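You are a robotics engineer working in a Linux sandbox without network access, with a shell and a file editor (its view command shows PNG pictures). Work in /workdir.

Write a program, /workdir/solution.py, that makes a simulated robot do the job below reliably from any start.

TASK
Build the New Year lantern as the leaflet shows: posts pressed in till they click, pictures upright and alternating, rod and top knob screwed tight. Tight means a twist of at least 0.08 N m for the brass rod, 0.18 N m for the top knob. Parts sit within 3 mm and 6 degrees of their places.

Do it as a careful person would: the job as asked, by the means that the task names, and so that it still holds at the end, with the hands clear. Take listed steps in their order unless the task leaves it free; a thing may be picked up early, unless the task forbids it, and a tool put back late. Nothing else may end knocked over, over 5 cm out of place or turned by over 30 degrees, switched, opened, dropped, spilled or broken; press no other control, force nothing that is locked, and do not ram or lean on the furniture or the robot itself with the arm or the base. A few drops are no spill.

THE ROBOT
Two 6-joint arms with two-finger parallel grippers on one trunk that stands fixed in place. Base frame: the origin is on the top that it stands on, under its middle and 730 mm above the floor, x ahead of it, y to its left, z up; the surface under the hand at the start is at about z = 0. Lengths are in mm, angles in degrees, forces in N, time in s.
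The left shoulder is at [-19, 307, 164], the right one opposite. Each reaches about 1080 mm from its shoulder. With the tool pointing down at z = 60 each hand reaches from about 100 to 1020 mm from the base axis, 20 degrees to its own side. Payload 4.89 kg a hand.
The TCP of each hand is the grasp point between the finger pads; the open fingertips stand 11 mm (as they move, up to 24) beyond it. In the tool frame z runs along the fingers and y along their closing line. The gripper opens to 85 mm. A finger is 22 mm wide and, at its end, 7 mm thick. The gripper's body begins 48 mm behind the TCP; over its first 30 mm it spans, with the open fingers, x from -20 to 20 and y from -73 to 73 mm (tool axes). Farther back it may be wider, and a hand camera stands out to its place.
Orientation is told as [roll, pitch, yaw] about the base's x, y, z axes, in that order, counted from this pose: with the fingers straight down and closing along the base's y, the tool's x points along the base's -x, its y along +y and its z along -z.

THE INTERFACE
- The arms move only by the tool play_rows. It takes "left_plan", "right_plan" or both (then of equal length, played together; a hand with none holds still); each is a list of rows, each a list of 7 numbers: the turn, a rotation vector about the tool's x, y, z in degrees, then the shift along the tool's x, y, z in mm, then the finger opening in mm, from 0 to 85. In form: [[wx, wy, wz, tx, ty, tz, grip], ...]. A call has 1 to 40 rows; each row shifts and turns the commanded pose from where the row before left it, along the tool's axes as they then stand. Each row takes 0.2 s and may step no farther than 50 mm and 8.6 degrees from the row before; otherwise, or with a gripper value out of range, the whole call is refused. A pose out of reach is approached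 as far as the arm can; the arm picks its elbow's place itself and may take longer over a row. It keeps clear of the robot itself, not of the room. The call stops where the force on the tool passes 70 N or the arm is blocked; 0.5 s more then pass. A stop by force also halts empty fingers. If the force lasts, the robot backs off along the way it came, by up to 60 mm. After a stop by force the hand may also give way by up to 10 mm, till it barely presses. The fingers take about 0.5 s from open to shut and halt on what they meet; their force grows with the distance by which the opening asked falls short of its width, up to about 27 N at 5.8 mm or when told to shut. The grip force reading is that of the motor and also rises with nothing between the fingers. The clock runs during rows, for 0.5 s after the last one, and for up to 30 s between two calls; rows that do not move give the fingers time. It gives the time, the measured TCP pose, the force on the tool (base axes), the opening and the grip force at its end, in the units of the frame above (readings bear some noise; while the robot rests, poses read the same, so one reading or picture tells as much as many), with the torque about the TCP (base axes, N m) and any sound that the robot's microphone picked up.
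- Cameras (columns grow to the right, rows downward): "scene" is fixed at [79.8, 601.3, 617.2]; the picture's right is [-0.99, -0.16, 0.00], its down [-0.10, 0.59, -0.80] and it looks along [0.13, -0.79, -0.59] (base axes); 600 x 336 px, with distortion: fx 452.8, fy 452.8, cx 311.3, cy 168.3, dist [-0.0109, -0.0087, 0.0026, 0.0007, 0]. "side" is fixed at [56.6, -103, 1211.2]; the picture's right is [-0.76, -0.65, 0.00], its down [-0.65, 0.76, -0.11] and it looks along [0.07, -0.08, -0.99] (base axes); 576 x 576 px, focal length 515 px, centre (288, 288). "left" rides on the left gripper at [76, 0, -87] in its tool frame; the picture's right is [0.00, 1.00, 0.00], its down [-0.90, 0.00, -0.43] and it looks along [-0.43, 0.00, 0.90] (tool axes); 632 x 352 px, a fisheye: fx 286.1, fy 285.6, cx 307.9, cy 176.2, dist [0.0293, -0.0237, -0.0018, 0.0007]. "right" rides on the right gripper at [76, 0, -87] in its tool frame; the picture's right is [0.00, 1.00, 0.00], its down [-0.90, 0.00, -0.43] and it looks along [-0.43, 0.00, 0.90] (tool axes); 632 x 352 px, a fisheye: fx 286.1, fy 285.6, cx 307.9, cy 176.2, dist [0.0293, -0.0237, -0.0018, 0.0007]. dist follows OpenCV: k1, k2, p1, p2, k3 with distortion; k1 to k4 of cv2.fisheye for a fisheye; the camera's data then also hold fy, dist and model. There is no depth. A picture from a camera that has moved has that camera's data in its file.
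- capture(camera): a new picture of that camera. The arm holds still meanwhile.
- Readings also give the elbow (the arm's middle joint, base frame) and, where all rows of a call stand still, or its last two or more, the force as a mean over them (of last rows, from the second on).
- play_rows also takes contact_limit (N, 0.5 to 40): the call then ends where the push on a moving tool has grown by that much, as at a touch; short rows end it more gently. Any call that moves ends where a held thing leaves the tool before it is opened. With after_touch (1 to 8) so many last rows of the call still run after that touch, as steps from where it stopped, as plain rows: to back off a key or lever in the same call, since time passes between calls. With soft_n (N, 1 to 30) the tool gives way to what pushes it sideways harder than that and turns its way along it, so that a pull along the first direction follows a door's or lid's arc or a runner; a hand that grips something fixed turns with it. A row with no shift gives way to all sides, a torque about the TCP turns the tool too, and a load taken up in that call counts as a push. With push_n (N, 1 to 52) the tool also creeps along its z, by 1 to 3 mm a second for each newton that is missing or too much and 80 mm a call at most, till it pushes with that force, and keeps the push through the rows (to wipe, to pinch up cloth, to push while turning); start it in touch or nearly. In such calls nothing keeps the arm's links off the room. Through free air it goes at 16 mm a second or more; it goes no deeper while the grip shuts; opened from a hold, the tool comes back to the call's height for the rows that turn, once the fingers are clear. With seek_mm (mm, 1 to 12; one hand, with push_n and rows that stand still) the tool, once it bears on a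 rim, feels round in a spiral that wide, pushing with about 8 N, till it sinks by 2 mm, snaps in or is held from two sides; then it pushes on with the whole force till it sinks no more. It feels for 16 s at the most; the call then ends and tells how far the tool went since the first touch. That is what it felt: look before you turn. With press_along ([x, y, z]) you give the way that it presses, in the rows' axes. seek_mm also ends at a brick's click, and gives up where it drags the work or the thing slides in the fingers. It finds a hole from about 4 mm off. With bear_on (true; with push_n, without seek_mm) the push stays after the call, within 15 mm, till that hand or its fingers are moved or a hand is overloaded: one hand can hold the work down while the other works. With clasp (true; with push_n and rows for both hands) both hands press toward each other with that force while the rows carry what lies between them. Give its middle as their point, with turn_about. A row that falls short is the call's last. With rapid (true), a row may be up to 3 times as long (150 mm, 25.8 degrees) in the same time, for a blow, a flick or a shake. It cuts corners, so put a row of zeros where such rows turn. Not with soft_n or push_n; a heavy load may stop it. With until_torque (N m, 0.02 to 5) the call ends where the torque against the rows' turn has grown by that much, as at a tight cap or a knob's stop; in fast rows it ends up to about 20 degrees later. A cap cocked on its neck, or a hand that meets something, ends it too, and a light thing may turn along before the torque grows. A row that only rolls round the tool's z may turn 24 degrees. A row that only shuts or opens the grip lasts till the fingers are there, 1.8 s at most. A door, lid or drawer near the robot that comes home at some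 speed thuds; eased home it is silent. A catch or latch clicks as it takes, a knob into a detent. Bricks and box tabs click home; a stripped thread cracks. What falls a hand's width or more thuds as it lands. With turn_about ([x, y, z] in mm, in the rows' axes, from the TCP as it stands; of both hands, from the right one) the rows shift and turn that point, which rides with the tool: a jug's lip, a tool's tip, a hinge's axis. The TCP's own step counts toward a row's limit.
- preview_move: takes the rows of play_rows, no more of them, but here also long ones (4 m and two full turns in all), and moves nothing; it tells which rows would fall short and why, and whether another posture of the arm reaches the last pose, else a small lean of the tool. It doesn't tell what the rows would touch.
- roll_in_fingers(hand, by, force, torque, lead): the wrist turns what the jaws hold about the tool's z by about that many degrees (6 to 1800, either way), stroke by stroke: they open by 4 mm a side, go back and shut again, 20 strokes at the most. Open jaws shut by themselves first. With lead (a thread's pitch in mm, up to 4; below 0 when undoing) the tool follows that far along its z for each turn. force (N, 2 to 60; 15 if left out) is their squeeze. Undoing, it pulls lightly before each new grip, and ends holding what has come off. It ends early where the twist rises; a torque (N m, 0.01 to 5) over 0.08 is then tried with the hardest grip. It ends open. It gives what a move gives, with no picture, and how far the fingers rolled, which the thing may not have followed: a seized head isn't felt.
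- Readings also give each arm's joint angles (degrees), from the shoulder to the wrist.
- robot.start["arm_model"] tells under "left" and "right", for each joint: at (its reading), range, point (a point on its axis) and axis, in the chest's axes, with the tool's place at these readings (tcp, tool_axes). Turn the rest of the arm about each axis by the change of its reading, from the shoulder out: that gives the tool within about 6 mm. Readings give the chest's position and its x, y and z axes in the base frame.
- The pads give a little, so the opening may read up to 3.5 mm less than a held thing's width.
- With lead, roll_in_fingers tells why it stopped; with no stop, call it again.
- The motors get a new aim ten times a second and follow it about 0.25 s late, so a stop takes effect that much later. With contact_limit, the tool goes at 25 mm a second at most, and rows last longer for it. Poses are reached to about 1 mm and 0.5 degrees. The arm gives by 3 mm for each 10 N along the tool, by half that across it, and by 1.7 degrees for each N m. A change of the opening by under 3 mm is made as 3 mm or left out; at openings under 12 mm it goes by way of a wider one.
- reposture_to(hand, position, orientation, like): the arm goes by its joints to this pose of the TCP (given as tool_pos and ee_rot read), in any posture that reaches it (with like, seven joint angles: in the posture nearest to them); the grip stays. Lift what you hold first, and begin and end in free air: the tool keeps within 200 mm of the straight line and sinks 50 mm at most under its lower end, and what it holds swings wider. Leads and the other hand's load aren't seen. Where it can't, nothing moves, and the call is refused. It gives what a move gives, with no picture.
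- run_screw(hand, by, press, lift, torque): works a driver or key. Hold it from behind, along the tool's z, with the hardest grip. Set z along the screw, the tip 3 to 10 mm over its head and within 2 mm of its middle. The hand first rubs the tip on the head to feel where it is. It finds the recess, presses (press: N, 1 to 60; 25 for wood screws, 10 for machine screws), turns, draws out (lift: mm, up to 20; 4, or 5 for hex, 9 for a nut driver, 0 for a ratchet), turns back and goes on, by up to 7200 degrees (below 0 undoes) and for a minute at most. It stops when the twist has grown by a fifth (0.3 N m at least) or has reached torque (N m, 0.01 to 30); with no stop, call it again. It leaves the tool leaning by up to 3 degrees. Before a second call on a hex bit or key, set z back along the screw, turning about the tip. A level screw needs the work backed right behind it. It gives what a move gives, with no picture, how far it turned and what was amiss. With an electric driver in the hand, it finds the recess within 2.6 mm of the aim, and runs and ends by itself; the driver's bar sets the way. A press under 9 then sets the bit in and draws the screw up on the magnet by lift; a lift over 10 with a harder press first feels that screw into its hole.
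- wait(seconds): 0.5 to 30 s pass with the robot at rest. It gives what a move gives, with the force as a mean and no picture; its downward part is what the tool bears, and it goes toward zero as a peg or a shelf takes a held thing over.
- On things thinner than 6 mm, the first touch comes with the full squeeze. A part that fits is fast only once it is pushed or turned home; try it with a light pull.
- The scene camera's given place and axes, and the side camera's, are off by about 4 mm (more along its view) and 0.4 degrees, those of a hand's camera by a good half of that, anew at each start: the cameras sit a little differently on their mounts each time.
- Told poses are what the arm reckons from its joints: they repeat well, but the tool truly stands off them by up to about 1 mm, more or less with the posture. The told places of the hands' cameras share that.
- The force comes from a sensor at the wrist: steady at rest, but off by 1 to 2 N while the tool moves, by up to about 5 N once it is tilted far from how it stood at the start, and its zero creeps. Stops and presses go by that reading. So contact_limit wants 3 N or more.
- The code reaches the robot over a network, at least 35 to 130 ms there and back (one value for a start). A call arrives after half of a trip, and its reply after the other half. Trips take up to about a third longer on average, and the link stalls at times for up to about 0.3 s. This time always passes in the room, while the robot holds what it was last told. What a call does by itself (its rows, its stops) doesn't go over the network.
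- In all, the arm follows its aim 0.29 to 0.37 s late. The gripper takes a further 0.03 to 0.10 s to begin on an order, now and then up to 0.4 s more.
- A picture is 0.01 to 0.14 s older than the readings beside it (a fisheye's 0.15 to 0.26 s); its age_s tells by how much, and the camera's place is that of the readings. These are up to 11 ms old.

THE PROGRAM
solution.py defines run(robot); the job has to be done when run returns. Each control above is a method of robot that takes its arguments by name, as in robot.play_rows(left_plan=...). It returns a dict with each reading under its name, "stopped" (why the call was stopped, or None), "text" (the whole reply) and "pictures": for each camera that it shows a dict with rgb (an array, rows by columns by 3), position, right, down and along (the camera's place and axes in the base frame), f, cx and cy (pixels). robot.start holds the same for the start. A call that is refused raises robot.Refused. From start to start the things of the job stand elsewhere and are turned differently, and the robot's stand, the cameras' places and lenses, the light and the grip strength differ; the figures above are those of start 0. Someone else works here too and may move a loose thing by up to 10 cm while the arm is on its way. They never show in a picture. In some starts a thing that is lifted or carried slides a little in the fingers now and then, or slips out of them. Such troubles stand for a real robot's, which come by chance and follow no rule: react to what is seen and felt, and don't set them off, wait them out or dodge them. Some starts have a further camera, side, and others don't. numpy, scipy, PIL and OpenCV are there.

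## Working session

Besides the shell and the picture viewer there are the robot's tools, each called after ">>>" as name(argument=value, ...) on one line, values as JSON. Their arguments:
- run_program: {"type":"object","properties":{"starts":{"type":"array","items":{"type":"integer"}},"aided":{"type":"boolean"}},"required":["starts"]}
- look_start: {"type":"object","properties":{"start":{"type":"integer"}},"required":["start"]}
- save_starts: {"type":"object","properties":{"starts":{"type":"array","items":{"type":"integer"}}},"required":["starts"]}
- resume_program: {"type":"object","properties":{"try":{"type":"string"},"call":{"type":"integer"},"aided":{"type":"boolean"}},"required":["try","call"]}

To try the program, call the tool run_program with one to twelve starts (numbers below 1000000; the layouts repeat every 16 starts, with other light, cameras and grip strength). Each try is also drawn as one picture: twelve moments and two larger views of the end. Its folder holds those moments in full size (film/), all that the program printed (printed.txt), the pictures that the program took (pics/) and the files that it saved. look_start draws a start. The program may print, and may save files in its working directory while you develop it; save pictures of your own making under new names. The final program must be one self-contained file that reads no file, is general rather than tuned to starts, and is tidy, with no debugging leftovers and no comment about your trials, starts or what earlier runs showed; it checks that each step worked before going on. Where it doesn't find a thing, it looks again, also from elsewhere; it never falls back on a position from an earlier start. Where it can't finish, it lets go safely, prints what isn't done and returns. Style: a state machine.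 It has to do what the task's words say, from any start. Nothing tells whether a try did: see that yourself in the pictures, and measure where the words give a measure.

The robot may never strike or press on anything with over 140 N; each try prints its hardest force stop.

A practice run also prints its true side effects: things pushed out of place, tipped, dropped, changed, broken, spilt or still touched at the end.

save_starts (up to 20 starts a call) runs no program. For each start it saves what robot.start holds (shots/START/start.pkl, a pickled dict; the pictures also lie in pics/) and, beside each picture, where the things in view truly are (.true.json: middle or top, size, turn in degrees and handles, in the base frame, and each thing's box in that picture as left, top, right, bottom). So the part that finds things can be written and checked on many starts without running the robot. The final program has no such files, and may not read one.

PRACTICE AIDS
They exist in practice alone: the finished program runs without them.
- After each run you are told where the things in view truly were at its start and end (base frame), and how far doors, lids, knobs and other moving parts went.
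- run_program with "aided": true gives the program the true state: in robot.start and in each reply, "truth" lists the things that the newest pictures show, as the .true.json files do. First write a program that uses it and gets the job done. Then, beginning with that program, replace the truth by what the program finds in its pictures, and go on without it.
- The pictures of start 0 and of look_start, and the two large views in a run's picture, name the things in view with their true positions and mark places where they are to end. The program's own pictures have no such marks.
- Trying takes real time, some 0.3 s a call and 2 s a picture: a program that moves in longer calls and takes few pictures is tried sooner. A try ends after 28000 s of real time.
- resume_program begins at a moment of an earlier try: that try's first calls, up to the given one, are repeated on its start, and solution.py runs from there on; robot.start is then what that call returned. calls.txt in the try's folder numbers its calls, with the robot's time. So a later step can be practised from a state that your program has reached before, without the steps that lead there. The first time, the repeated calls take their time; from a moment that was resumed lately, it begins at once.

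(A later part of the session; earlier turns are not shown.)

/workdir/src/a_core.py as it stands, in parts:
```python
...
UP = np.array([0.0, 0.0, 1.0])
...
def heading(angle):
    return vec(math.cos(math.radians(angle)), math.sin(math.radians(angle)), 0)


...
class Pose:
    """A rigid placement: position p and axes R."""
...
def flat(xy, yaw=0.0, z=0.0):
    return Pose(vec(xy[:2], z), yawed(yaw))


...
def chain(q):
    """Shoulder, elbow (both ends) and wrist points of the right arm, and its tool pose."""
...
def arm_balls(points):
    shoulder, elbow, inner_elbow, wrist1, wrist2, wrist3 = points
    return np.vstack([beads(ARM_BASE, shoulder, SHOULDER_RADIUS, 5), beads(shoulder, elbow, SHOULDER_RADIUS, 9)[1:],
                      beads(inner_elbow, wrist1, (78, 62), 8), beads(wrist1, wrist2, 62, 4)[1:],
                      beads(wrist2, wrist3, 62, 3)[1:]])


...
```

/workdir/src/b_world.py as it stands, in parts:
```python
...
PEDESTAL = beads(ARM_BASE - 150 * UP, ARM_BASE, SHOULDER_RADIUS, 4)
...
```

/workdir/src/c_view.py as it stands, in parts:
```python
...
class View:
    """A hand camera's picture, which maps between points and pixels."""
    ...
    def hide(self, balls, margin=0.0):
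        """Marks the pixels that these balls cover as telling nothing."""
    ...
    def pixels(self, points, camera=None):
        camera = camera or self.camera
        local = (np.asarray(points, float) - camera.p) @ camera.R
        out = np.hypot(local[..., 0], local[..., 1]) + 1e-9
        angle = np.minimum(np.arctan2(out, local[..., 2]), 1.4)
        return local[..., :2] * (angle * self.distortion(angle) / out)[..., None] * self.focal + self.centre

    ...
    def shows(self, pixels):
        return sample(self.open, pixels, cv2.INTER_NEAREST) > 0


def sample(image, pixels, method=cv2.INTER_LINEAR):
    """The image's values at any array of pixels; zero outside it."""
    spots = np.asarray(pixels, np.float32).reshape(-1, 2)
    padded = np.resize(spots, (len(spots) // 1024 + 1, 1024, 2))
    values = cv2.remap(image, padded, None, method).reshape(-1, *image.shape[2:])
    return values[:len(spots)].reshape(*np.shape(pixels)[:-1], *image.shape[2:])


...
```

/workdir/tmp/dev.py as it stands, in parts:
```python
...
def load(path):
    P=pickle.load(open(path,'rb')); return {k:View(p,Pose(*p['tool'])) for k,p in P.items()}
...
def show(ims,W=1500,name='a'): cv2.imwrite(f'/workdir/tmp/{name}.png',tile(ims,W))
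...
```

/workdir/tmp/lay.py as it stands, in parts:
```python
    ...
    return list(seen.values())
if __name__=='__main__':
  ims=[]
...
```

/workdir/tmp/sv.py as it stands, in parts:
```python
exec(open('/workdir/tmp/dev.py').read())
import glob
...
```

View /workdir/tmp/a.png

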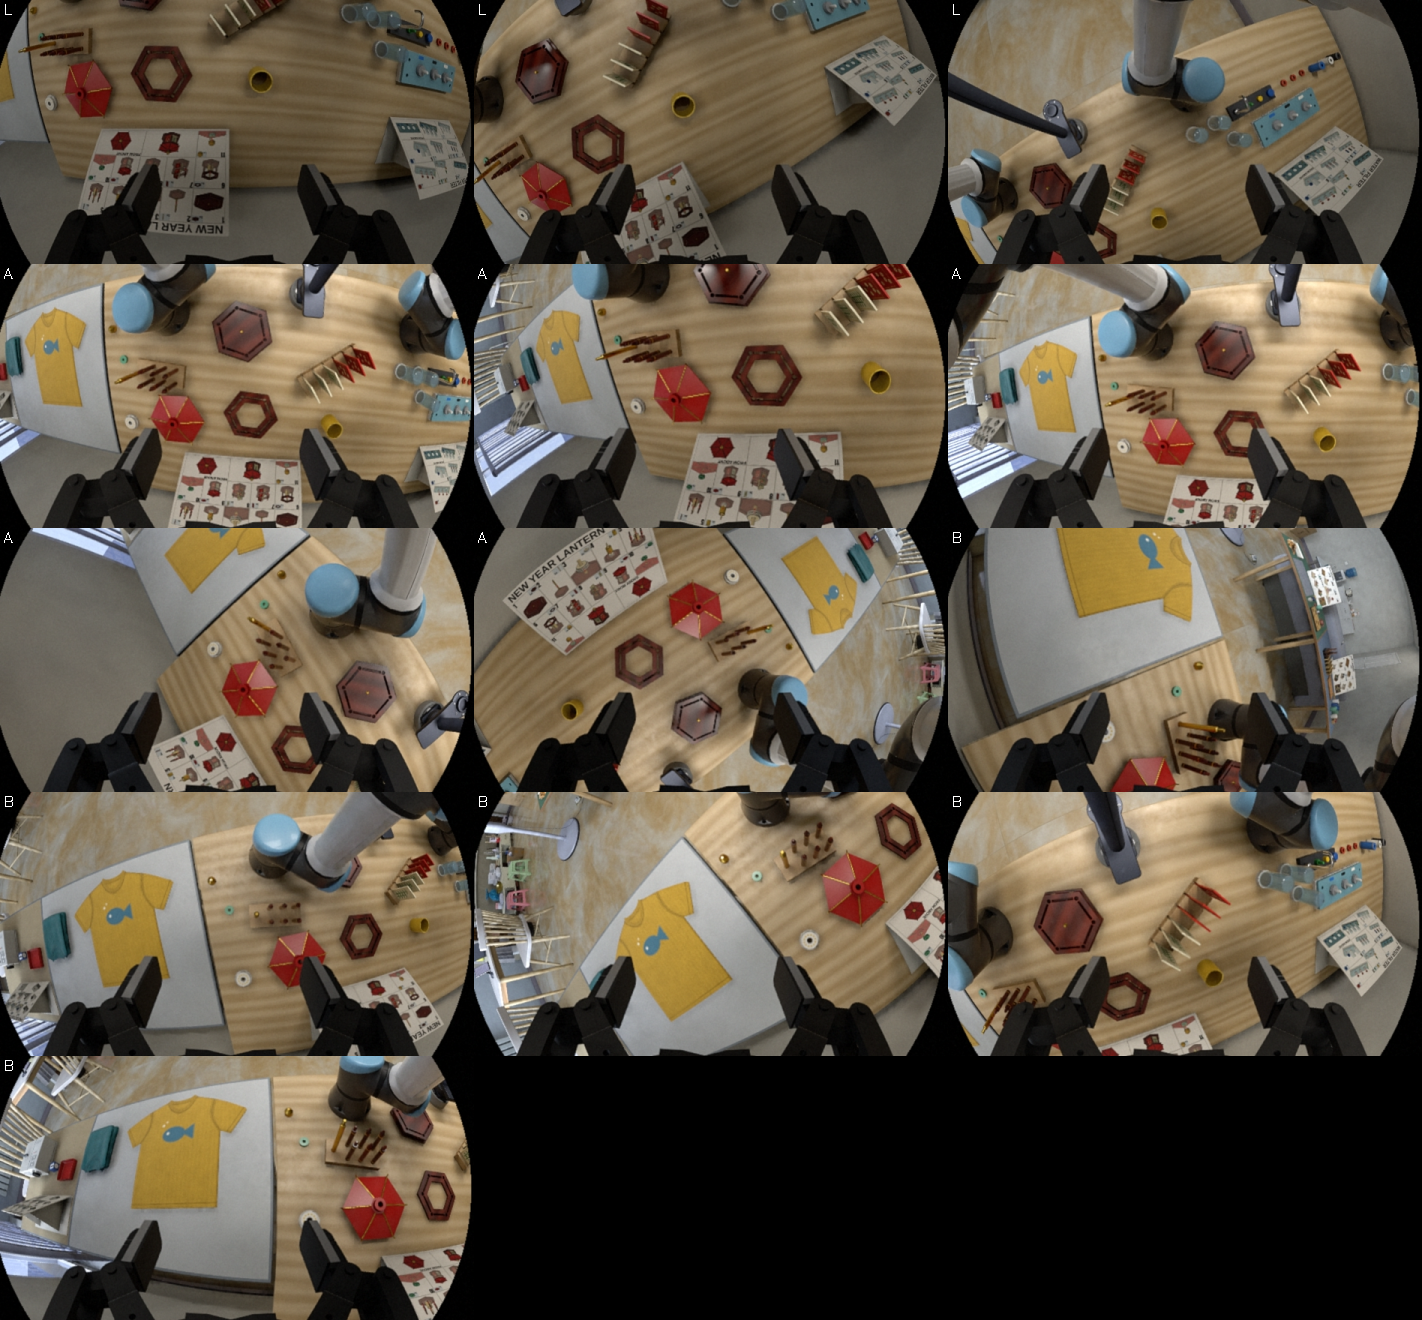

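>>> run_program(starts=[1,2,3,5,6,7,8,9,10,11,12,13], aided=true)

```text
start 1: the program ran to its end; ended at 45 s after 28 calls; force stops 0; side effects: none; picture: runs/025_start1/film.png
truly, at the start (base frame, mm): lantern base middle [378.0, -373.0, 19.0], turned 102.0 degrees; light ring middle [361.0, -788.0, 10.0], turned -98.0 degrees; shade tube middle [191.0, -41.0, 35.0], turned 0.0 degrees; lantern crown middle [405.0, 0.0, 5.0], turned -49.0 degrees; blossom pane middle [150.0, -109.0, 69.0], turned 1.0 degrees; blossom pane middle [150.0, -145.0, 69.0], turned 1.0 degrees; blossom pane middle [151.0, -181.0, 69.0], turned 1.0 degrees; bamboo pane middle [151.0, -217.0, 69.0], turned 1.0 degrees; bamboo pane middle [153.0, -251.0, 69.0], turned 1.0 degrees; bamboo pane middle [236.0, -290.0, 29.0], turned -180.0 degrees; lantern roof middle [428.0, -627.0, 28.0], turned -89.0 degrees; jade ring middle [112.0, -766.0, 5.0], turned -8.0 degrees; brass rod middle [172.0, -697.0, 92.0], turned 168.0 degrees; lantern post middle [174.0, -573.0, 69.0], turned 168.0 degrees; lantern post middle [166.0, -612.0, 69.0], turned 168.0 degrees; lantern post middle [158.0, -652.0, 69.0], turned 168.0 degrees
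truly, at the end (base frame, mm): lantern base middle [378.0, -373.0, 19.0], turned 102.0 degrees; light ring middle [361.0, -788.0, 10.0], turned -98.0 degrees; shade tube middle [191.0, -41.0, 35.0], turned 0.0 degrees; lantern crown middle [405.0, 0.0, 5.0], turned -49.0 degrees; blossom pane middle [150.0, -109.0, 69.0], turned 1.0 degrees; blossom pane middle [150.0, -145.0, 69.0], turned 1.0 degrees; blossom pane middle [151.0, -181.0, 69.0], turned 1.0 degrees; bamboo pane middle [151.0, -217.0, 69.0], turned 1.0 degrees; bamboo pane middle [153.0, -251.0, 69.0], turned 1.0 degrees; bamboo pane middle [236.0, -290.0, 29.0], turned -180.0 degrees; lantern roof middle [428.0, -627.0, 28.0], turned -89.0 degrees; jade ring middle [112.0, -766.0, 5.0], turned -8.0 degrees; brass rod middle [172.0, -697.0, 92.0], turned 168.0 degrees; lantern post middle [174.0, -573.0, 69.0], turned 168.0 degrees; lantern post middle [166.0, -612.0, 69.0], turned 168.0 degrees; lantern post middle [158.0, -652.0, 69.0], turned 168.0 degrees
q1 14.3 14.4

start 2: the program ran to its end; ended at 46 s after 28 calls; force stops 0; side effects: none; picture: runs/025_start2/film.png
truly, at the start (base frame, mm): lantern base middle [359.0, -442.0, 19.0], turned -12.0 degrees; light ring middle [366.0, -871.0, 10.0], turned 89.0 degrees; shade tube middle [145.0, -237.0, 35.0], turned 46.0 degrees; lantern crown middle [475.0, -148.0, 5.0], turned -7.0 degrees; blossom pane middle [271.0, -91.0, 69.0], turned 3.0 degrees; blossom pane middle [273.0, -127.0, 69.0], turned 3.0 degrees; blossom pane middle [274.0, -162.0, 69.0], turned 3.0 degrees; bamboo pane middle [276.0, -198.0, 69.0], turned 3.0 degrees; bamboo pane middle [277.0, -234.0, 69.0], turned 3.0 degrees; bamboo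 pane middle [279.0, -270.0, 69.0], turned 3.0 degrees; lantern roof middle [415.0, -657.0, 28.0], turned -180.0 degrees; jade ring middle [159.0, -602.0, 5.0], turned -76.0 degrees; brass rod middle [243.0, -752.0, 92.0], turned 180.0 degrees; lantern post middle [222.0, -630.0, 69.0], turned 180.0 degrees; lantern post middle [222.0, -670.0, 69.0], turned 180.0 degrees; lantern post middle [221.0, -710.0, 69.0], turned 180.0 degrees
truly, at the end (base frame, mm): lantern base middle [359.0, -442.0, 19.0], turned -12.0 degrees; light ring middle [366.0, -871.0, 10.0], turned 89.0 degrees; shade tube middle [145.0, -237.0, 35.0], turned 46.0 degrees; lantern crown middle [475.0, -148.0, 5.0], turned -7.0 degrees; blossom pane middle [271.0, -91.0, 69.0], turned 3.0 degrees; blossom pane middle [273.0, -127.0, 69.0], turned 3.0 degrees; blossom pane middle [274.0, -162.0, 69.0], turned 3.0 degrees; bamboo pane middle [276.0, -198.0, 69.0], turned 3.0 degrees; bamboo pane middle [277.0, -234.0, 69.0], turned 3.0 degrees; bamboo pane middle [279.0, -270.0, 69.0], turned 3.0 degrees; lantern roof middle [415.0, -657.0, 28.0], turned -180.0 degrees; jade ring middle [159.0, -602.0, 5.0], turned -76.0 degrees; brass rod middle [243.0, -752.0, 92.0], turned 180.0 degrees; lantern post middle [222.0, -630.0, 69.0], turned 180.0 degrees; lantern post middle [222.0, -670.0, 69.0], turned 180.0 degrees; lantern post middle [221.0, -710.0, 69.0], turned 180.0 degrees
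q1 -72.8 -72.7

start 3: the program ran to its end; ended at 49 s after 28 calls; force stops 0; side effects: none; picture: runs/025_start3/film.png
truly, at the start (base frame, mm): lantern base middle [264.0, -413.0, 19.0], turned -171.0 degrees; light ring middle [339.0, -870.0, 10.0], turned -13.0 degrees; shade tube middle [49.0, -107.0, 35.0], turned -117.0 degrees; lantern crown middle [433.0, -149.0, 5.0], turned -24.0 degrees; blossom pane middle [189.0, -69.0, 69.0], turned 12.0 degrees; blossom pane middle [196.0, -104.0, 69.0], turned 12.0 degrees; blossom pane middle [204.0, -139.0, 69.0], turned 12.0 degrees; bamboo pane middle [212.0, -174.0, 69.0], turned 12.0 degrees; bamboo pane middle [219.0, -210.0, 69.0], turned 12.0 degrees; bamboo pane middle [227.0, -245.0, 69.0], turned 12.0 degrees; lantern roof middle [427.0, -689.0, 28.0], turned -89.0 degrees; jade ring middle [200.0, -860.0, 5.0], turned 71.0 degrees; brass rod middle [195.0, -745.0, 92.0], turned 157.0 degrees; lantern post middle [224.0, -624.0, 69.0], turned 157.0 degrees; lantern post middle [208.0, -661.0, 69.0], turned 157.0 degrees; lantern post middle [192.0, -698.0, 69.0], turned 157.0 degrees
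truly, at the end (base frame, mm): lantern base middle [264.0, -413.0, 19.0], turned -171.0 degrees; light ring middle [339.0, -870.0, 10.0], turned -13.0 degrees; shade tube middle [49.0, -107.0, 35.0], turned -117.0 degrees; lantern crown middle [433.0, -149.0, 5.0], turned -24.0 degrees; blossom pane middle [189.0, -69.0, 69.0], turned 12.0 degrees; blossom pane middle [196.0, -104.0, 69.0], turned 12.0 degrees; blossom pane middle [204.0, -139.0, 69.0], turned 12.0 degrees; bamboo pane middle [212.0, -174.0, 69.0], turned 12.0 degrees; bamboo pane middle [219.0, -210.0, 69.0], turned 12.0 degrees; bamboo pane middle [227.0, -245.0, 69.0], turned 12.0 degrees; lantern roof middle [427.0, -689.0, 28.0], turned -89.0 degrees; jade ring middle [200.0, -860.0, 5.0], turned 71.0 degrees; brass rod middle [195.0, -745.0, 92.0], turned 157.0 degrees; lantern post middle [224.0, -624.0, 69.0], turned 157.0 degrees; lantern post middle [208.0, -661.0, 69.0], turned 157.0 degrees; lantern post middle [192.0, -698.0, 69.0], turned 157.0 degrees
q1 -72.5 -72.4

start 5: the program ran to its end; ended at 43 s after 28 calls; force stops 0; side effects: none; picture: runs/025_start5/film.png
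truly, at the start (base frame, mm): lantern base middle [294.0, -530.0, 19.0], turned -10.0 degrees; light ring middle [229.0, -952.0, 10.0], turned -7.0 degrees; shade tube middle [69.0, -171.0, 35.0], turned -102.0 degrees; lantern crown middle [507.0, -210.0, 5.0], turned -42.0 degrees; blossom pane middle [231.0, -151.0, 69.0], turned -5.0 degrees; blossom pane middle [227.0, -187.0, 69.0], turned -5.0 degrees; blossom pane middle [224.0, -223.0, 69.0], turned -5.0 degrees; bamboo pane middle [221.0, -259.0, 69.0], turned -5.0 degrees; bamboo pane middle [217.0, -295.0, 69.0], turned -5.0 degrees; bamboo pane middle [214.0, -331.0, 69.0], turned -5.0 degrees; lantern roof middle [391.0, -758.0, 28.0], turned -96.0 degrees; jade ring middle [478.0, -942.0, 5.0], turned 12.0 degrees; brass rod middle [150.0, -810.0, 92.0], turned -179.0 degrees; lantern post middle [127.0, -688.0, 69.0], turned -179.0 degrees; lantern post middle [128.0, -728.0, 69.0], turned -179.0 degrees; lantern post middle [128.0, -768.0, 69.0], turned -179.0 degrees
truly, at the end (base frame, mm): lantern base middle [294.0, -530.0, 19.0], turned -10.0 degrees; light ring middle [229.0, -952.0, 10.0], turned -7.0 degrees; shade tube middle [69.0, -171.0, 35.0], turned -102.0 degrees; lantern crown middle [507.0, -210.0, 5.0], turned -42.0 degrees; blossom pane middle [231.0, -151.0, 69.0], turned -5.0 degrees; blossom pane middle [227.0, -187.0, 69.0], turned -5.0 degrees; blossom pane middle [224.0, -223.0, 69.0], turned -5.0 degrees; bamboo pane middle [221.0, -259.0, 69.0], turned -5.0 degrees; bamboo pane middle [217.0, -295.0, 69.0], turned -5.0 degrees; bamboo pane middle [214.0, -331.0, 69.0], turned -5.0 degrees; lantern roof middle [391.0, -758.0, 28.0], turned -96.0 degrees; jade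 ring middle [478.0, -942.0, 5.0], turned 12.0 degrees; brass rod middle [150.0, -810.0, 92.0], turned -179.0 degrees; lantern post middle [127.0, -688.0, 69.0], turned -179.0 degrees; lantern post middle [128.0, -728.0, 69.0], turned -179.0 degrees; lantern post middle [128.0, -768.0, 69.0], turned -179.0 degrees
q1 -5.6 -5.5

start 6: the program ran to its end; ended at 47 s after 28 calls; force stops 0; side effects: none; picture: runs/025_start6/film.png
truly, at the start (base frame, mm): lantern base middle [308.0, -433.0, 19.0], turned 6.0 degrees; light ring middle [159.0, -917.0, 10.0], turned -95.0 degrees; lantern crown middle [421.0, -212.0, 5.0], turned 93.0 degrees; blossom pane middle [225.0, -130.0, 69.0], turned 0.0 degrees; blossom pane middle [225.0, -166.0, 69.0], turned 0.0 degrees; blossom pane middle [225.0, -202.0, 69.0], turned 0.0 degrees; bamboo pane middle [225.0, -238.0, 69.0], turned 0.0 degrees; bamboo pane middle [225.0, -274.0, 69.0], turned 0.0 degrees; bamboo pane middle [225.0, -310.0, 69.0], turned 0.0 degrees; lantern roof middle [428.0, -677.0, 28.0], turned -90.0 degrees; jade ring middle [495.0, -816.0, 5.0], turned -88.0 degrees; brass rod middle [266.0, -750.0, 92.0], turned -163.0 degrees; lantern post middle [210.0, -640.0, 69.0], turned -163.0 degrees; lantern post middle [221.0, -678.0, 69.0], turned -163.0 degrees; lantern post middle [233.0, -717.0, 69.0], turned -163.0 degrees; lantern post middle [252.0, -627.0, 69.0], turned -163.0 degrees
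truly, at the end (base frame, mm): lantern base middle [308.0, -433.0, 19.0], turned 6.0 degrees; light ring middle [159.0, -917.0, 10.0], turned -95.0 degrees; shade tube middle [21.0, -292.0, 35.0], turned -141.0 degrees; lantern crown middle [421.0, -212.0, 5.0], turned 93.0 degrees; blossom pane middle [225.0, -130.0, 69.0], turned 0.0 degrees; blossom pane middle [225.0, -166.0, 69.0], turned 0.0 degrees; blossom pane middle [225.0, -202.0, 69.0], turned 0.0 degrees; bamboo pane middle [225.0, -238.0, 69.0], turned 0.0 degrees; bamboo pane middle [225.0, -274.0, 69.0], turned 0.0 degrees; bamboo pane middle [225.0, -310.0, 69.0], turned 0.0 degrees; lantern roof middle [428.0, -677.0, 28.0], turned -90.0 degrees; jade ring middle [495.0, -816.0, 5.0], turned -88.0 degrees; brass rod middle [266.0, -750.0, 92.0], turned -163.0 degrees; lantern post middle [210.0, -640.0, 69.0], turned -163.0 degrees; lantern post middle [221.0, -678.0, 69.0], turned -163.0 degrees; lantern post middle [233.0, -717.0, 69.0], turned -163.0 degrees
q1 0.6 0.6

start 7: the program ran to its end; ended at 43 s after 28 calls; force stops 0; side effects: none; picture: runs/025_start7/film.png
truly, at the start (base frame, mm): lantern base middle [162.0, -169.0, 19.0], turned 20.0 degrees; light ring middle [112.0, -548.0, 10.0], turned -140.0 degrees; shade tube middle [131.0, 196.0, 35.0], turned 132.0 degrees; lantern crown middle [420.0, -114.0, 5.0], turned 174.0 degrees; blossom pane middle [306.0, 193.0, 69.0], turned -10.0 degrees; blossom pane middle [299.0, 158.0, 69.0], turned -10.0 degrees; blossom pane middle [293.0, 122.0, 69.0], turned -10.0 degrees; bamboo pane middle [286.0, 87.0, 69.0], turned -10.0 degrees; bamboo pane middle [280.0, 51.0, 69.0], turned -10.0 degrees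; bamboo pane middle [273.0, 16.0, 69.0], turned -10.0 degrees; lantern roof middle [434.0, -348.0, 28.0], turned -84.0 degrees; brass rod middle [240.0, -452.0, 92.0], turned -179.0 degrees; lantern post middle [215.0, -330.0, 69.0], turned -179.0 degrees; lantern post middle [216.0, -370.0, 69.0], turned -179.0 degrees; lantern post middle [217.0, -410.0, 69.0], turned -179.0 degrees; lantern post middle [259.0, -329.0, 69.0], turned -179.0 degrees
truly, at the end (base frame, mm): lantern base middle [162.0, -169.0, 19.0], turned 20.0 degrees; light ring middle [112.0, -548.0, 10.0], turned -140.0 degrees; shade tube middle [131.0, 196.0, 35.0], turned 132.0 degrees; lantern crown middle [420.0, -114.0, 5.0], turned 174.0 degrees; blossom pane middle [306.0, 193.0, 69.0], turned -10.0 degrees; blossom pane middle [299.0, 158.0, 69.0], turned -10.0 degrees; blossom pane middle [293.0, 122.0, 69.0], turned -10.0 degrees; bamboo pane middle [286.0, 87.0, 69.0], turned -10.0 degrees; bamboo pane middle [280.0, 51.0, 69.0], turned -10.0 degrees; bamboo pane middle [273.0, 16.0, 69.0], turned -10.0 degrees; lantern roof middle [434.0, -348.0, 28.0], turned -84.0 degrees; jade ring middle [32.0, -313.0, 5.0], turned -100.0 degrees; brass rod middle [240.0, -452.0, 92.0], turned -179.0 degrees; lantern post middle [215.0, -330.0, 69.0], turned -179.0 degrees; lantern post middle [216.0, -370.0, 69.0], turned -179.0 degrees; lantern post middle [217.0, -410.0, 69.0], turned -179.0 degrees
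q1 -25.1 -25.0

start 8: the program ran to its end; ended at 44 s after 28 calls; force stops 0; side effects: none; picture: runs/025_start8/film.png
truly, at the start (base frame, mm): lantern base middle [372.0, -363.0, 19.0], turned -1.0 degrees; light ring middle [45.0, -744.0, 10.0], turned -96.0 degrees; shade tube middle [335.0, -204.0, 35.0], turned 126.0 degrees; lantern crown middle [391.0, -24.0, 5.0], turned -69.0 degrees; blossom pane middle [58.0, -113.0, 69.0], turned 35.0 degrees; blossom pane middle [79.0, -142.0, 69.0], turned 35.0 degrees; blossom pane middle [100.0, -171.0, 69.0], turned 35.0 degrees; bamboo pane middle [121.0, -201.0, 69.0], turned 35.0 degrees; bamboo pane middle [143.0, -227.0, 69.0], turned 35.0 degrees; bamboo pane middle [163.0, -259.0, 69.0], turned 35.0 degrees; lantern roof middle [380.0, -657.0, 28.0], turned -83.0 degrees; jade ring middle [393.0, -830.0, 5.0], turned 62.0 degrees; brass rod middle [192.0, -656.0, 92.0], turned 169.0 degrees; lantern post middle [193.0, -532.0, 69.0], turned 169.0 degrees; lantern post middle [186.0, -572.0, 69.0], turned 169.0 degrees; lantern post middle [178.0, -611.0, 69.0], turned 169.0 degrees
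truly, at the end (base frame, mm): lantern base middle [372.0, -363.0, 19.0], turned -1.0 degrees; light ring middle [45.0, -744.0, 10.0], turned -96.0 degrees; shade tube middle [335.0, -204.0, 35.0], turned 126.0 degrees; lantern crown middle [391.0, -24.0, 5.0], turned -69.0 degrees; blossom pane middle [58.0, -113.0, 69.0], turned 35.0 degrees; blossom pane middle [79.0, -142.0, 69.0], turned 35.0 degrees; blossom pane middle [100.0, -171.0, 69.0], turned 35.0 degrees; bamboo pane middle [121.0, -201.0, 69.0], turned 35.0 degrees; bamboo pane middle [143.0, -227.0, 69.0], turned 35.0 degrees; bamboo pane middle [163.0, -259.0, 69.0], turned 35.0 degrees; lantern roof middle [380.0, -657.0, 28.0], turned -83.0 degrees; jade ring middle [393.0, -830.0, 5.0], turned 62.0 degrees; brass rod middle [192.0, -656.0, 92.0], turned 169.0 degrees; lantern post middle [193.0, -532.0, 69.0], turned 169.0 degrees; lantern post middle [186.0, -572.0, 69.0], turned 169.0 degrees; lantern post middle [178.0, -611.0, 69.0], turned 169.0 degrees
q1 14.4 14.3

start 9: the program ran to its end; ended at 46 s after 28 calls; force stops 0; side effects: none; picture: runs/025_start9/film.png
truly, at the start (base frame, mm): lantern base middle [254.0, -374.0, 19.0], turned -164.0 degrees; light ring middle [315.0, -803.0, 10.0], turned 137.0 degrees; shade tube middle [61.0, -204.0, 35.0], turned 80.0 degrees; lantern crown middle [466.0, -4.0, 5.0], turned -95.0 degrees; blossom pane middle [205.0, -4.0, 69.0], turned 5.0 degrees; blossom pane middle [208.0, -40.0, 69.0], turned 5.0 degrees; blossom pane middle [211.0, -76.0, 69.0], turned 5.0 degrees; bamboo pane middle [214.0, -112.0, 69.0], turned 5.0 degrees; bamboo pane middle [217.0, -148.0, 69.0], turned 5.0 degrees; bamboo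 pane middle [220.0, -184.0, 69.0], turned 5.0 degrees; lantern roof middle [407.0, -606.0, 28.0], turned -87.0 degrees; jade ring middle [221.0, -773.0, 5.0], turned 74.0 degrees; brass rod middle [233.0, -692.0, 92.0], turned 178.0 degrees; lantern post middle [215.0, -569.0, 69.0], turned 178.0 degrees; lantern post middle [213.0, -609.0, 69.0], turned 178.0 degrees; lantern post middle [212.0, -649.0, 69.0], turned 178.0 degrees
truly, at the end (base frame, mm): lantern base middle [254.0, -374.0, 19.0], turned -164.0 degrees; light ring middle [315.0, -803.0, 10.0], turned 137.0 degrees; shade tube middle [61.0, -204.0, 35.0], turned 80.0 degrees; lantern crown middle [466.0, -4.0, 5.0], turned -95.0 degrees; blossom pane middle [205.0, -4.0, 69.0], turned 5.0 degrees; blossom pane middle [208.0, -40.0, 69.0], turned 5.0 degrees; blossom pane middle [211.0, -76.0, 69.0], turned 5.0 degrees; bamboo pane middle [214.0, -112.0, 69.0], turned 5.0 degrees; bamboo pane middle [217.0, -148.0, 69.0], turned 5.0 degrees; bamboo pane middle [220.0, -184.0, 69.0], turned 5.0 degrees; lantern roof middle [407.0, -606.0, 28.0], turned -87.0 degrees; jade ring middle [221.0, -773.0, 5.0], turned 74.0 degrees; brass rod middle [233.0, -692.0, 92.0], turned 178.0 degrees; lantern post middle [215.0, -569.0, 69.0], turned 178.0 degrees; lantern post middle [213.0, -609.0, 69.0], turned 178.0 degrees; lantern post middle [212.0, -649.0, 69.0], turned 178.0 degrees
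q1 -72.7 -72.8

start 10: the program ran to its end; ended at 47 s after 31 calls; force stops 0; side effects: none; picture: runs/025_start10/film.png
truly, at the start (base frame, mm): lantern base middle [320.0, -655.0, 19.0], turned -158.0 degrees; light ring middle [32.0, -1041.0, 10.0], turned 113.0 degrees; shade tube middle [312.0, -208.0, 35.0], turned 109.0 degrees; lantern crown middle [410.0, -394.0, 5.0], turned 6.0 degrees; blossom pane middle [204.0, -293.0, 69.0], turned 2.0 degrees; blossom pane middle [205.0, -329.0, 69.0], turned 2.0 degrees; blossom pane middle [206.0, -365.0, 69.0], turned 2.0 degrees; bamboo pane middle [207.0, -401.0, 69.0], turned 2.0 degrees; bamboo pane middle [208.0, -437.0, 69.0], turned 2.0 degrees; bamboo pane middle [209.0, -473.0, 69.0], turned 2.0 degrees; lantern roof middle [402.0, -895.0, 28.0], turned -86.0 degrees; jade ring middle [180.0, -989.0, 5.0], turned 65.0 degrees; brass rod middle [123.0, -843.0, 92.0], turned -172.0 degrees; lantern post middle [84.0, -725.0, 69.0], turned -172.0 degrees; lantern post middle [90.0, -765.0, 69.0], turned -172.0 degrees; lantern post middle [95.0, -805.0, 69.0], turned -172.0 degrees
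truly, at the end (base frame, mm): lantern base middle [320.0, -655.0, 19.0], turned -158.0 degrees; light ring middle [32.0, -1041.0, 10.0], turned 113.0 degrees; shade tube middle [312.0, -208.0, 35.0], turned 109.0 degrees; lantern crown middle [410.0, -394.0, 5.0], turned 6.0 degrees; blossom pane middle [204.0, -293.0, 69.0], turned 2.0 degrees; blossom pane middle [205.0, -329.0, 69.0], turned 2.0 degrees; blossom pane middle [206.0, -365.0, 69.0], turned 2.0 degrees; bamboo pane middle [207.0, -401.0, 69.0], turned 2.0 degrees; bamboo pane middle [208.0, -437.0, 69.0], turned 2.0 degrees; bamboo pane middle [209.0, -473.0, 69.0], turned 2.0 degrees; lantern roof middle [402.0, -895.0, 28.0], turned -86.0 degrees; jade ring middle [180.0, -989.0, 5.0], turned 65.0 degrees; brass rod middle [123.0, -843.0, 92.0], turned -172.0 degrees; lantern post middle [84.0, -725.0, 69.0], turned -172.0 degrees; lantern post middle [90.0, -765.0, 69.0], turned -172.0 degrees; lantern post middle [95.0, -805.0, 69.0], turned -172.0 degrees
q1 40.1 40.1

start 11: the program ran to its end; ended at 44 s after 28 calls; force stops 0; side effects: none; picture: runs/025_start11/film.png
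truly, at the start (base frame, mm): lantern base middle [303.0, -537.0, 19.0], turned -178.0 degrees; light ring middle [223.0, -975.0, 10.0], turned 176.0 degrees; shade tube middle [327.0, -167.0, 35.0], turned -85.0 degrees; lantern crown middle [353.0, -329.0, 5.0], turned 86.0 degrees; blossom pane middle [203.0, -190.0, 69.0], turned -6.0 degrees; blossom pane middle [199.0, -225.0, 69.0], turned -6.0 degrees; blossom pane middle [196.0, -261.0, 69.0], turned -6.0 degrees; bamboo pane middle [192.0, -297.0, 69.0], turned -6.0 degrees; bamboo pane middle [189.0, -333.0, 69.0], turned -6.0 degrees; bamboo pane middle [185.0, -369.0, 69.0], turned -6.0 degrees; lantern roof middle [407.0, -773.0, 28.0], turned 80.0 degrees; jade ring middle [297.0, -1018.0, 5.0], turned 34.0 degrees; brass rod middle [185.0, -804.0, 92.0], turned 170.0 degrees; lantern post middle [186.0, -680.0, 69.0], turned 170.0 degrees; lantern post middle [178.0, -720.0, 69.0], turned 170.0 degrees; lantern post middle [171.0, -759.0, 69.0], turned 170.0 degrees
truly, at the end (base frame, mm): lantern base middle [303.0, -537.0, 19.0], turned -178.0 degrees; light ring middle [223.0, -975.0, 10.0], turned 176.0 degrees; shade tube middle [327.0, -167.0, 35.0], turned -85.0 degrees; lantern crown middle [353.0, -329.0, 5.0], turned 86.0 degrees; blossom pane middle [203.0, -190.0, 69.0], turned -6.0 degrees; blossom pane middle [199.0, -225.0, 69.0], turned -6.0 degrees; blossom pane middle [196.0, -261.0, 69.0], turned -6.0 degrees; bamboo pane middle [192.0, -297.0, 69.0], turned -6.0 degrees; bamboo pane middle [189.0, -333.0, 69.0], turned -6.0 degrees; bamboo pane middle [185.0, -369.0, 69.0], turned -6.0 degrees; lantern roof middle [407.0, -773.0, 28.0], turned 80.0 degrees; jade ring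 middle [297.0, -1018.0, 5.0], turned 34.0 degrees; brass rod middle [185.0, -804.0, 92.0], turned 170.0 degrees; lantern post middle [186.0, -680.0, 69.0], turned 170.0 degrees; lantern post middle [178.0, -720.0, 69.0], turned 170.0 degrees; lantern post middle [171.0, -759.0, 69.0], turned 170.0 degrees
q1 0.4 0.4

start 12: the program ran to its end; ended at 49 s after 28 calls; force stops 0; side effects: none; picture: runs/025_start12/film.png
truly, at the start (base frame, mm): lantern base middle [278.0, -410.0, 19.0], turned 16.0 degrees; light ring middle [335.0, -829.0, 10.0], turned 162.0 degrees; shade tube middle [143.0, -162.0, 35.0], turned -77.0 degrees; lantern crown middle [414.0, -49.0, 5.0], turned 149.0 degrees; blossom pane middle [245.0, -93.0, 69.0], turned -4.0 degrees; blossom pane middle [242.0, -129.0, 69.0], turned -4.0 degrees; blossom pane middle [240.0, -165.0, 69.0], turned -4.0 degrees; bamboo pane middle [238.0, -201.0, 69.0], turned -4.0 degrees; bamboo pane middle [235.0, -237.0, 69.0], turned -4.0 degrees; bamboo pane middle [233.0, -273.0, 69.0], turned -4.0 degrees; lantern roof middle [420.0, -655.0, 28.0], turned -90.0 degrees; jade ring middle [107.0, -673.0, 5.0], turned -85.0 degrees; brass rod middle [222.0, -685.0, 92.0], turned 163.0 degrees; lantern post middle [236.0, -562.0, 69.0], turned 163.0 degrees; lantern post middle [225.0, -600.0, 69.0], turned 163.0 degrees; lantern post middle [213.0, -639.0, 69.0], turned 163.0 degrees
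truly, at the end (base frame, mm): lantern base middle [278.0, -410.0, 19.0], turned 16.0 degrees; light ring middle [335.0, -829.0, 10.0], turned 162.0 degrees; shade tube middle [143.0, -162.0, 35.0], turned -77.0 degrees; lantern crown middle [414.0, -49.0, 5.0], turned 149.0 degrees; blossom pane middle [245.0, -93.0, 69.0], turned -4.0 degrees; blossom pane middle [242.0, -129.0, 69.0], turned -4.0 degrees; blossom pane middle [240.0, -165.0, 69.0], turned -4.0 degrees; bamboo pane middle [238.0, -201.0, 69.0], turned -4.0 degrees; bamboo pane middle [235.0, -237.0, 69.0], turned -4.0 degrees; bamboo pane middle [233.0, -273.0, 69.0], turned -4.0 degrees; lantern roof middle [420.0, -655.0, 28.0], turned -90.0 degrees; jade ring middle [107.0, -673.0, 5.0], turned -85.0 degrees; brass rod middle [222.0, -685.0, 92.0], turned 163.0 degrees; lantern post middle [236.0, -562.0, 69.0], turned 163.0 degrees; lantern post middle [225.0, -600.0, 69.0], turned 163.0 degrees; lantern post middle [213.0, -639.0, 69.0], turned 163.0 degrees
q1 -11.9 -12.0

start 13: the program ran to its end; ended at 43 s after 28 calls; force stops 0; side effects: none; picture: runs/025_start13/film.png
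truly, at the start (base frame, mm): lantern base middle [320.0, -465.0, 19.0], turned -12.0 degrees; light ring middle [100.0, -815.0, 10.0], turned 152.0 degrees; shade tube middle [67.0, -210.0, 35.0], turned -100.0 degrees; lantern crown middle [499.0, -240.0, 5.0], turned -8.0 degrees; blossom pane middle [225.0, -130.0, 69.0], turned 0.0 degrees; blossom pane middle [225.0, -166.0, 69.0], turned 0.0 degrees; blossom pane middle [225.0, -202.0, 69.0], turned 0.0 degrees; bamboo pane middle [225.0, -238.0, 69.0], turned 0.0 degrees; bamboo pane middle [225.0, -274.0, 69.0], turned 0.0 degrees; bamboo pane middle [225.0, -310.0, 69.0], turned 0.0 degrees; lantern roof middle [443.0, -690.0, 28.0], turned -92.0 degrees; jade ring middle [89.0, -684.0, 5.0], turned -33.0 degrees; brass rod middle [244.0, -779.0, 92.0], turned 176.0 degrees; lantern post middle [231.0, -656.0, 69.0], turned 176.0 degrees; lantern post middle [228.0, -695.0, 69.0], turned 176.0 degrees; lantern post middle [225.0, -735.0, 69.0], turned 176.0 degrees
truly, at the end (base frame, mm): lantern base middle [320.0, -465.0, 19.0], turned -12.0 degrees; light ring middle [100.0, -815.0, 10.0], turned 152.0 degrees; shade tube middle [67.0, -210.0, 35.0], turned -100.0 degrees; lantern crown middle [499.0, -240.0, 5.0], turned -8.0 degrees; blossom pane middle [225.0, -130.0, 69.0], turned 0.0 degrees; blossom pane middle [225.0, -166.0, 69.0], turned 0.0 degrees; blossom pane middle [225.0, -202.0, 69.0], turned 0.0 degrees; bamboo pane middle [225.0, -238.0, 69.0], turned 0.0 degrees; bamboo pane middle [225.0, -274.0, 69.0], turned 0.0 degrees; bamboo pane middle [225.0, -310.0, 69.0], turned 0.0 degrees; lantern roof middle [443.0, -690.0, 28.0], turned -92.0 degrees; jade ring middle [89.0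, -684.0, 5.0], turned -33.0 degrees; brass rod middle [244.0, -779.0, 92.0], turned 176.0 degrees; lantern post middle [231.0, -656.0, 69.0], turned 176.0 degrees; lantern post middle [228.0, -695.0, 69.0], turned 176.0 degrees; lantern post middle [225.0, -735.0, 69.0], turned 176.0 degrees
q1 -17.2 -17.3
```

>>> run_program(starts=[14,15], aided=true)

```text
start 14: the program ran to its end; ended at 49 s after 28 calls; force stops 0; side effects: none; picture: runs/026_start14/film.png
truly, at the start (base frame, mm): lantern base middle [293.0, -459.0, 19.0], turned -81.0 degrees; light ring middle [361.0, -908.0, 10.0], turned -54.0 degrees; shade tube middle [141.0, -269.0, 35.0], turned 98.0 degrees; lantern crown middle [383.0, -73.0, 5.0], turned 99.0 degrees; blossom pane middle [227.0, -138.0, 69.0], turned 2.0 degrees; blossom pane middle [228.0, -174.0, 69.0], turned 2.0 degrees; blossom pane middle [230.0, -210.0, 69.0], turned 2.0 degrees; bamboo pane middle [231.0, -246.0, 69.0], turned 2.0 degrees; bamboo pane middle [232.0, -282.0, 69.0], turned 2.0 degrees; bamboo pane middle [233.0, -318.0, 69.0], turned 2.0 degrees; lantern roof middle [420.0, -705.0, 28.0], turned -90.0 degrees; jade ring middle [248.0, -811.0, 5.0], turned -152.0 degrees; brass rod middle [258.0, -741.0, 92.0], turned -174.0 degrees; lantern post middle [222.0, -622.0, 69.0], turned -174.0 degrees; lantern post middle [226.0, -662.0, 69.0], turned -174.0 degrees; lantern post middle [231.0, -701.0, 69.0], turned -174.0 degrees
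truly, at the end (base frame, mm): lantern base middle [293.0, -459.0, 19.0], turned -81.0 degrees; light ring middle [361.0, -908.0, 10.0], turned -54.0 degrees; shade tube middle [141.0, -269.0, 35.0], turned 98.0 degrees; lantern crown middle [383.0, -73.0, 5.0], turned 99.0 degrees; blossom pane middle [227.0, -138.0, 69.0], turned 2.0 degrees; blossom pane middle [228.0, -174.0, 69.0], turned 2.0 degrees; blossom pane middle [230.0, -210.0, 69.0], turned 2.0 degrees; bamboo pane middle [231.0, -246.0, 69.0], turned 2.0 degrees; bamboo pane middle [232.0, -282.0, 69.0], turned 2.0 degrees; bamboo pane middle [233.0, -318.0, 69.0], turned 2.0 degrees; lantern roof middle [420.0, -705.0, 28.0], turned -90.0 degrees; jade ring middle [248.0, -811.0, 5.0], turned -152.0 degrees; brass rod middle [258.0, -741.0, 92.0], turned -174.0 degrees; lantern post middle [222.0, -622.0, 69.0], turned -174.0 degrees; lantern post middle [226.0, -662.0, 69.0], turned -174.0 degrees; lantern post middle [231.0, -701.0, 69.0], turned -174.0 degrees
q1 -22.0 -22.0

start 15: the program ran to its end; ended at 44 s after 28 calls; force stops 0; side effects: none; picture: runs/026_start15/film.png
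truly, at the start (base frame, mm): lantern base middle [405.0, -464.0, 19.0], turned 155.0 degrees; light ring middle [506.0, -870.0, 10.0], turned -63.0 degrees; shade tube middle [286.0, -74.0, 35.0], turned -109.0 degrees; lantern crown middle [442.0, -239.0, 5.0], turned -88.0 degrees; blossom pane middle [181.0, -135.0, 69.0], turned 5.0 degrees; blossom pane middle [184.0, -171.0, 69.0], turned 5.0 degrees; blossom pane middle [188.0, -207.0, 69.0], turned 5.0 degrees; bamboo pane middle [191.0, -242.0, 69.0], turned 5.0 degrees; bamboo pane middle [194.0, -278.0, 69.0], turned 5.0 degrees; bamboo pane middle [197.0, -314.0, 69.0], turned 5.0 degrees; lantern roof middle [421.0, -707.0, 28.0], turned -91.0 degrees; jade ring middle [351.0, -909.0, 5.0], turned 136.0 degrees; brass rod middle [148.0, -732.0, 92.0], turned 150.0 degrees; lantern post middle [190.0, -615.0, 69.0], turned 150.0 degrees; lantern post middle [170.0, -650.0, 69.0], turned 150.0 degrees; lantern post middle [150.0, -685.0, 69.0], turned 150.0 degrees
truly, at the end (base frame, mm): lantern base middle [405.0, -464.0, 19.0], turned 155.0 degrees; light ring middle [506.0, -870.0, 10.0], turned -63.0 degrees; shade tube middle [286.0, -74.0, 35.0], turned -109.0 degrees; lantern crown middle [442.0, -239.0, 5.0], turned -88.0 degrees; blossom pane middle [181.0, -135.0, 69.0], turned 5.0 degrees; blossom pane middle [184.0, -171.0, 69.0], turned 5.0 degrees; blossom pane middle [188.0, -207.0, 69.0], turned 5.0 degrees; bamboo pane middle [191.0, -242.0, 69.0], turned 5.0 degrees; bamboo pane middle [194.0, -278.0, 69.0], turned 5.0 degrees; bamboo pane middle [197.0, -314.0, 69.0], turned 5.0 degrees; lantern roof middle [421.0, -707.0, 28.0], turned -91.0 degrees; jade ring middle [351.0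, -909.0, 5.0], turned 136.0 degrees; brass rod middle [148.0, -732.0, 92.0], turned 150.0 degrees; lantern post middle [190.0, -615.0, 69.0], turned 150.0 degrees; lantern post middle [170.0, -650.0, 69.0], turned 150.0 degrees; lantern post middle [150.0, -685.0, 69.0], turned 150.0 degrees
q1 -1.7 -1.8
```

```bash
cd /workdir; cat > tmp/sv2.py <<'E'
exec(open('/workdir/tmp/dev.py').read())
import glob
def survey(s): return pickle.load(open(sorted(glob.glob(f'/workdir/runs/*_start{s}/survey.pkl'))[-1],'rb'))
if __name__=='__main__':
  ims=[]
  for s in range(16):
    P=survey(s)
    # median orthomosaic
    st=[]
    gx=np.arange(400,-1200,-4.); gy=np.arange(760,-120,-4.)
    Q=np.stack(np.broadcast_arrays(gy[:,None],gx[None,:],5.),-1)
    for p in P:
        if p['hand']!='right': continue
        v=View(p,Pose(*p['tool'])); v.hide(np.vstack([PEDESTAL,arm_balls(chain(p['q'])[0])[:-5]]))
        uv=v.pixels(Q); im=sample(v.rgb,uv).astype(float); im[~v.shows(uv)]=np.nan; st.append(im)
    m=np.nan_to_num(np.nanmedian(st,0)).astype(np.uint8)[...,::-1].copy(); cv2.putText(m,str(s),(3,14),0,0.5,(255,255,255)); ims.append(m)
  show(ims,1600)
E
python3 tmp/sv2.py 2>/dev/null
```

```text
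(no output)
```

View /workdir/tmp/a.png

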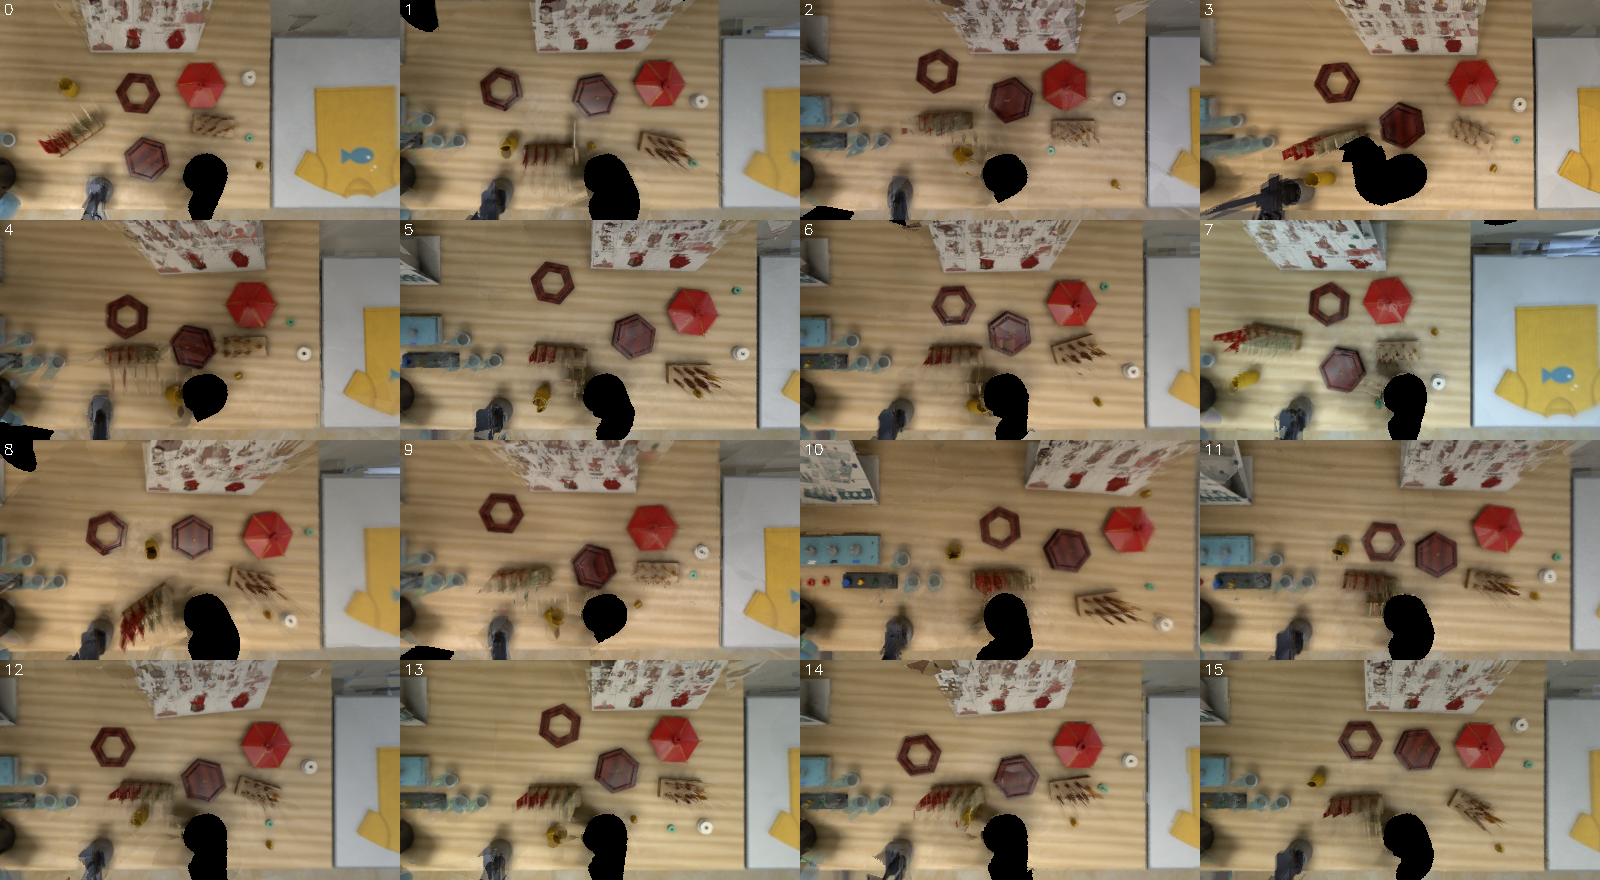

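```bash
cd /workdir; cat > tmp/col.py <<'E'
__name__='x'
exec(open('/workdir/tmp/sv2.py').read())
import matplotlib; matplotlib.use('Agg'); import matplotlib.pyplot as plt
from collections import defaultdict
D=defaultdict(list)
rng=np.random.default_rng(0)
def ring(r0,r1,z,n=12):
    a=rng.uniform(0,360,n); return np.array([heading(k)*rng.uniform(r0,r1)+z*UP for k in a])
PT={'roof':lambda:ring(35,80,22),'base':lambda:ring(15,50,26),'crown':lambda:ring(56,72,10),'light ring':lambda:ring(13,20,20),'tube':lambda:ring(0,18,35),
 'jade':lambda:ring(8,11,10),'knob':lambda:ring(0,7,12),'rod':lambda:np.c_[np.zeros((8,2)),rng.uniform(110,160,8)],'post':lambda:np.c_[np.zeros((4,2)),rng.uniform(50,105,4)],
 'blossom':lambda:np.c_[rng.uniform(-18,18,6),np.zeros(6),rng.uniform(90,125,6)],'bamboo':lambda:np.c_[rng.uniform(-18,18,6),np.zeros(6),rng.uniform(90,125,6)]}
W=[]
for s in range(16):
  for p in survey(s):
    v=View(p,Pose(*p['tool'])); v.hide(np.vstack([PEDESTAL,arm_balls(chain(p['q'])[0])[:-5]]))
    L=np.log(cv2.GaussianBlur(v.rgb.astype(np.float32),(0,0),0.7)+6)
    F=np.stack([L[...,0]-L[...,1],L[...,1]-L[...,2],L[...,1]],-1)
    T=np.array([(x,y,0) for x in range(-40,540,15) for y in range(-650,100,15)],float); uv=v.pixels(T); ok=v.shows(uv)
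    if ok.sum()<100: continue
    f=sample(F,uv[ok]); w=np.median(f,0)
    for _ in range(3): w=np.median(f[np.argsort(np.abs((f-w)/(1,1,4)).sum(1))[:len(f)*6//10]],0)
    W.append(w); D['all'].append((f-w)[::15])
    for t in p['truth']:
        for k in PT:
            if k in t['name'] and t.get('tilt',0)<5:
                P=flat(t['centre'],t['yaw'])(PT[k]()); uv=v.pixels(P); ok=v.shows(uv)
                if ok.any(): D[k].append(sample(F,uv[ok])-w)
print(np.percentile(W,[0,5,50,95,100],axis=0).round(2))
fig,ax=plt.subplots(4,6,figsize=(16,10))
for i,(k,d) in enumerate(D.items()):
    d=np.vstack(d); r,c=divmod(i,6)
    a=ax[2*r,c]; a.plot(d[:,0],d[:,1],',',alpha=.6); a.set_title(k+' rg/gb'); a.set_xlim(-1.2,1.6); a.set_ylim(-.8,1.6); a.grid()
    a=ax[2*r+1,c]; a.plot(d[:,0],d[:,2],',',alpha=.6); a.set_title(k+' rg/l'); a.set_xlim(-1.2,1.6); a.set_ylim(-2.5,.8); a.grid()
plt.tight_layout(); plt.savefig('/workdir/tmp/a.png',dpi=90)
E
python3 tmp/col.py; python3 -c "
import pickle;P=pickle.load(open('/workdir/runs/024_start0/survey.pkl','rb'));print(P[5]['truth'][0]);print(sorted({t['name'] for p in P for t in p['truth']}))"
```

```text
{'name': 'lantern base', 'centre': [122.0, -184.0, 19.0], 'size': [188.0, 163.0, 37.0], 'yaw': -47.0, 'tilt': 0, 'foot_top_z': [0.0, 37.0]}
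['bamboo pane', 'blossom pane', 'brass rod', 'jade ring', 'lantern base', 'lantern crown', 'lantern post', 'lantern roof', 'light ring', 'shade tube']Traceback (most recent call last):
  File "/workdir/tmp/col.py", line 3, in <module>
    import matplotlib; matplotlib.use('Agg'); import matplotlib.pyplot as plt
    ^^^^^^^^^^^^^^^^^
ModuleNotFoundError: No module named 'matplotlib'
```

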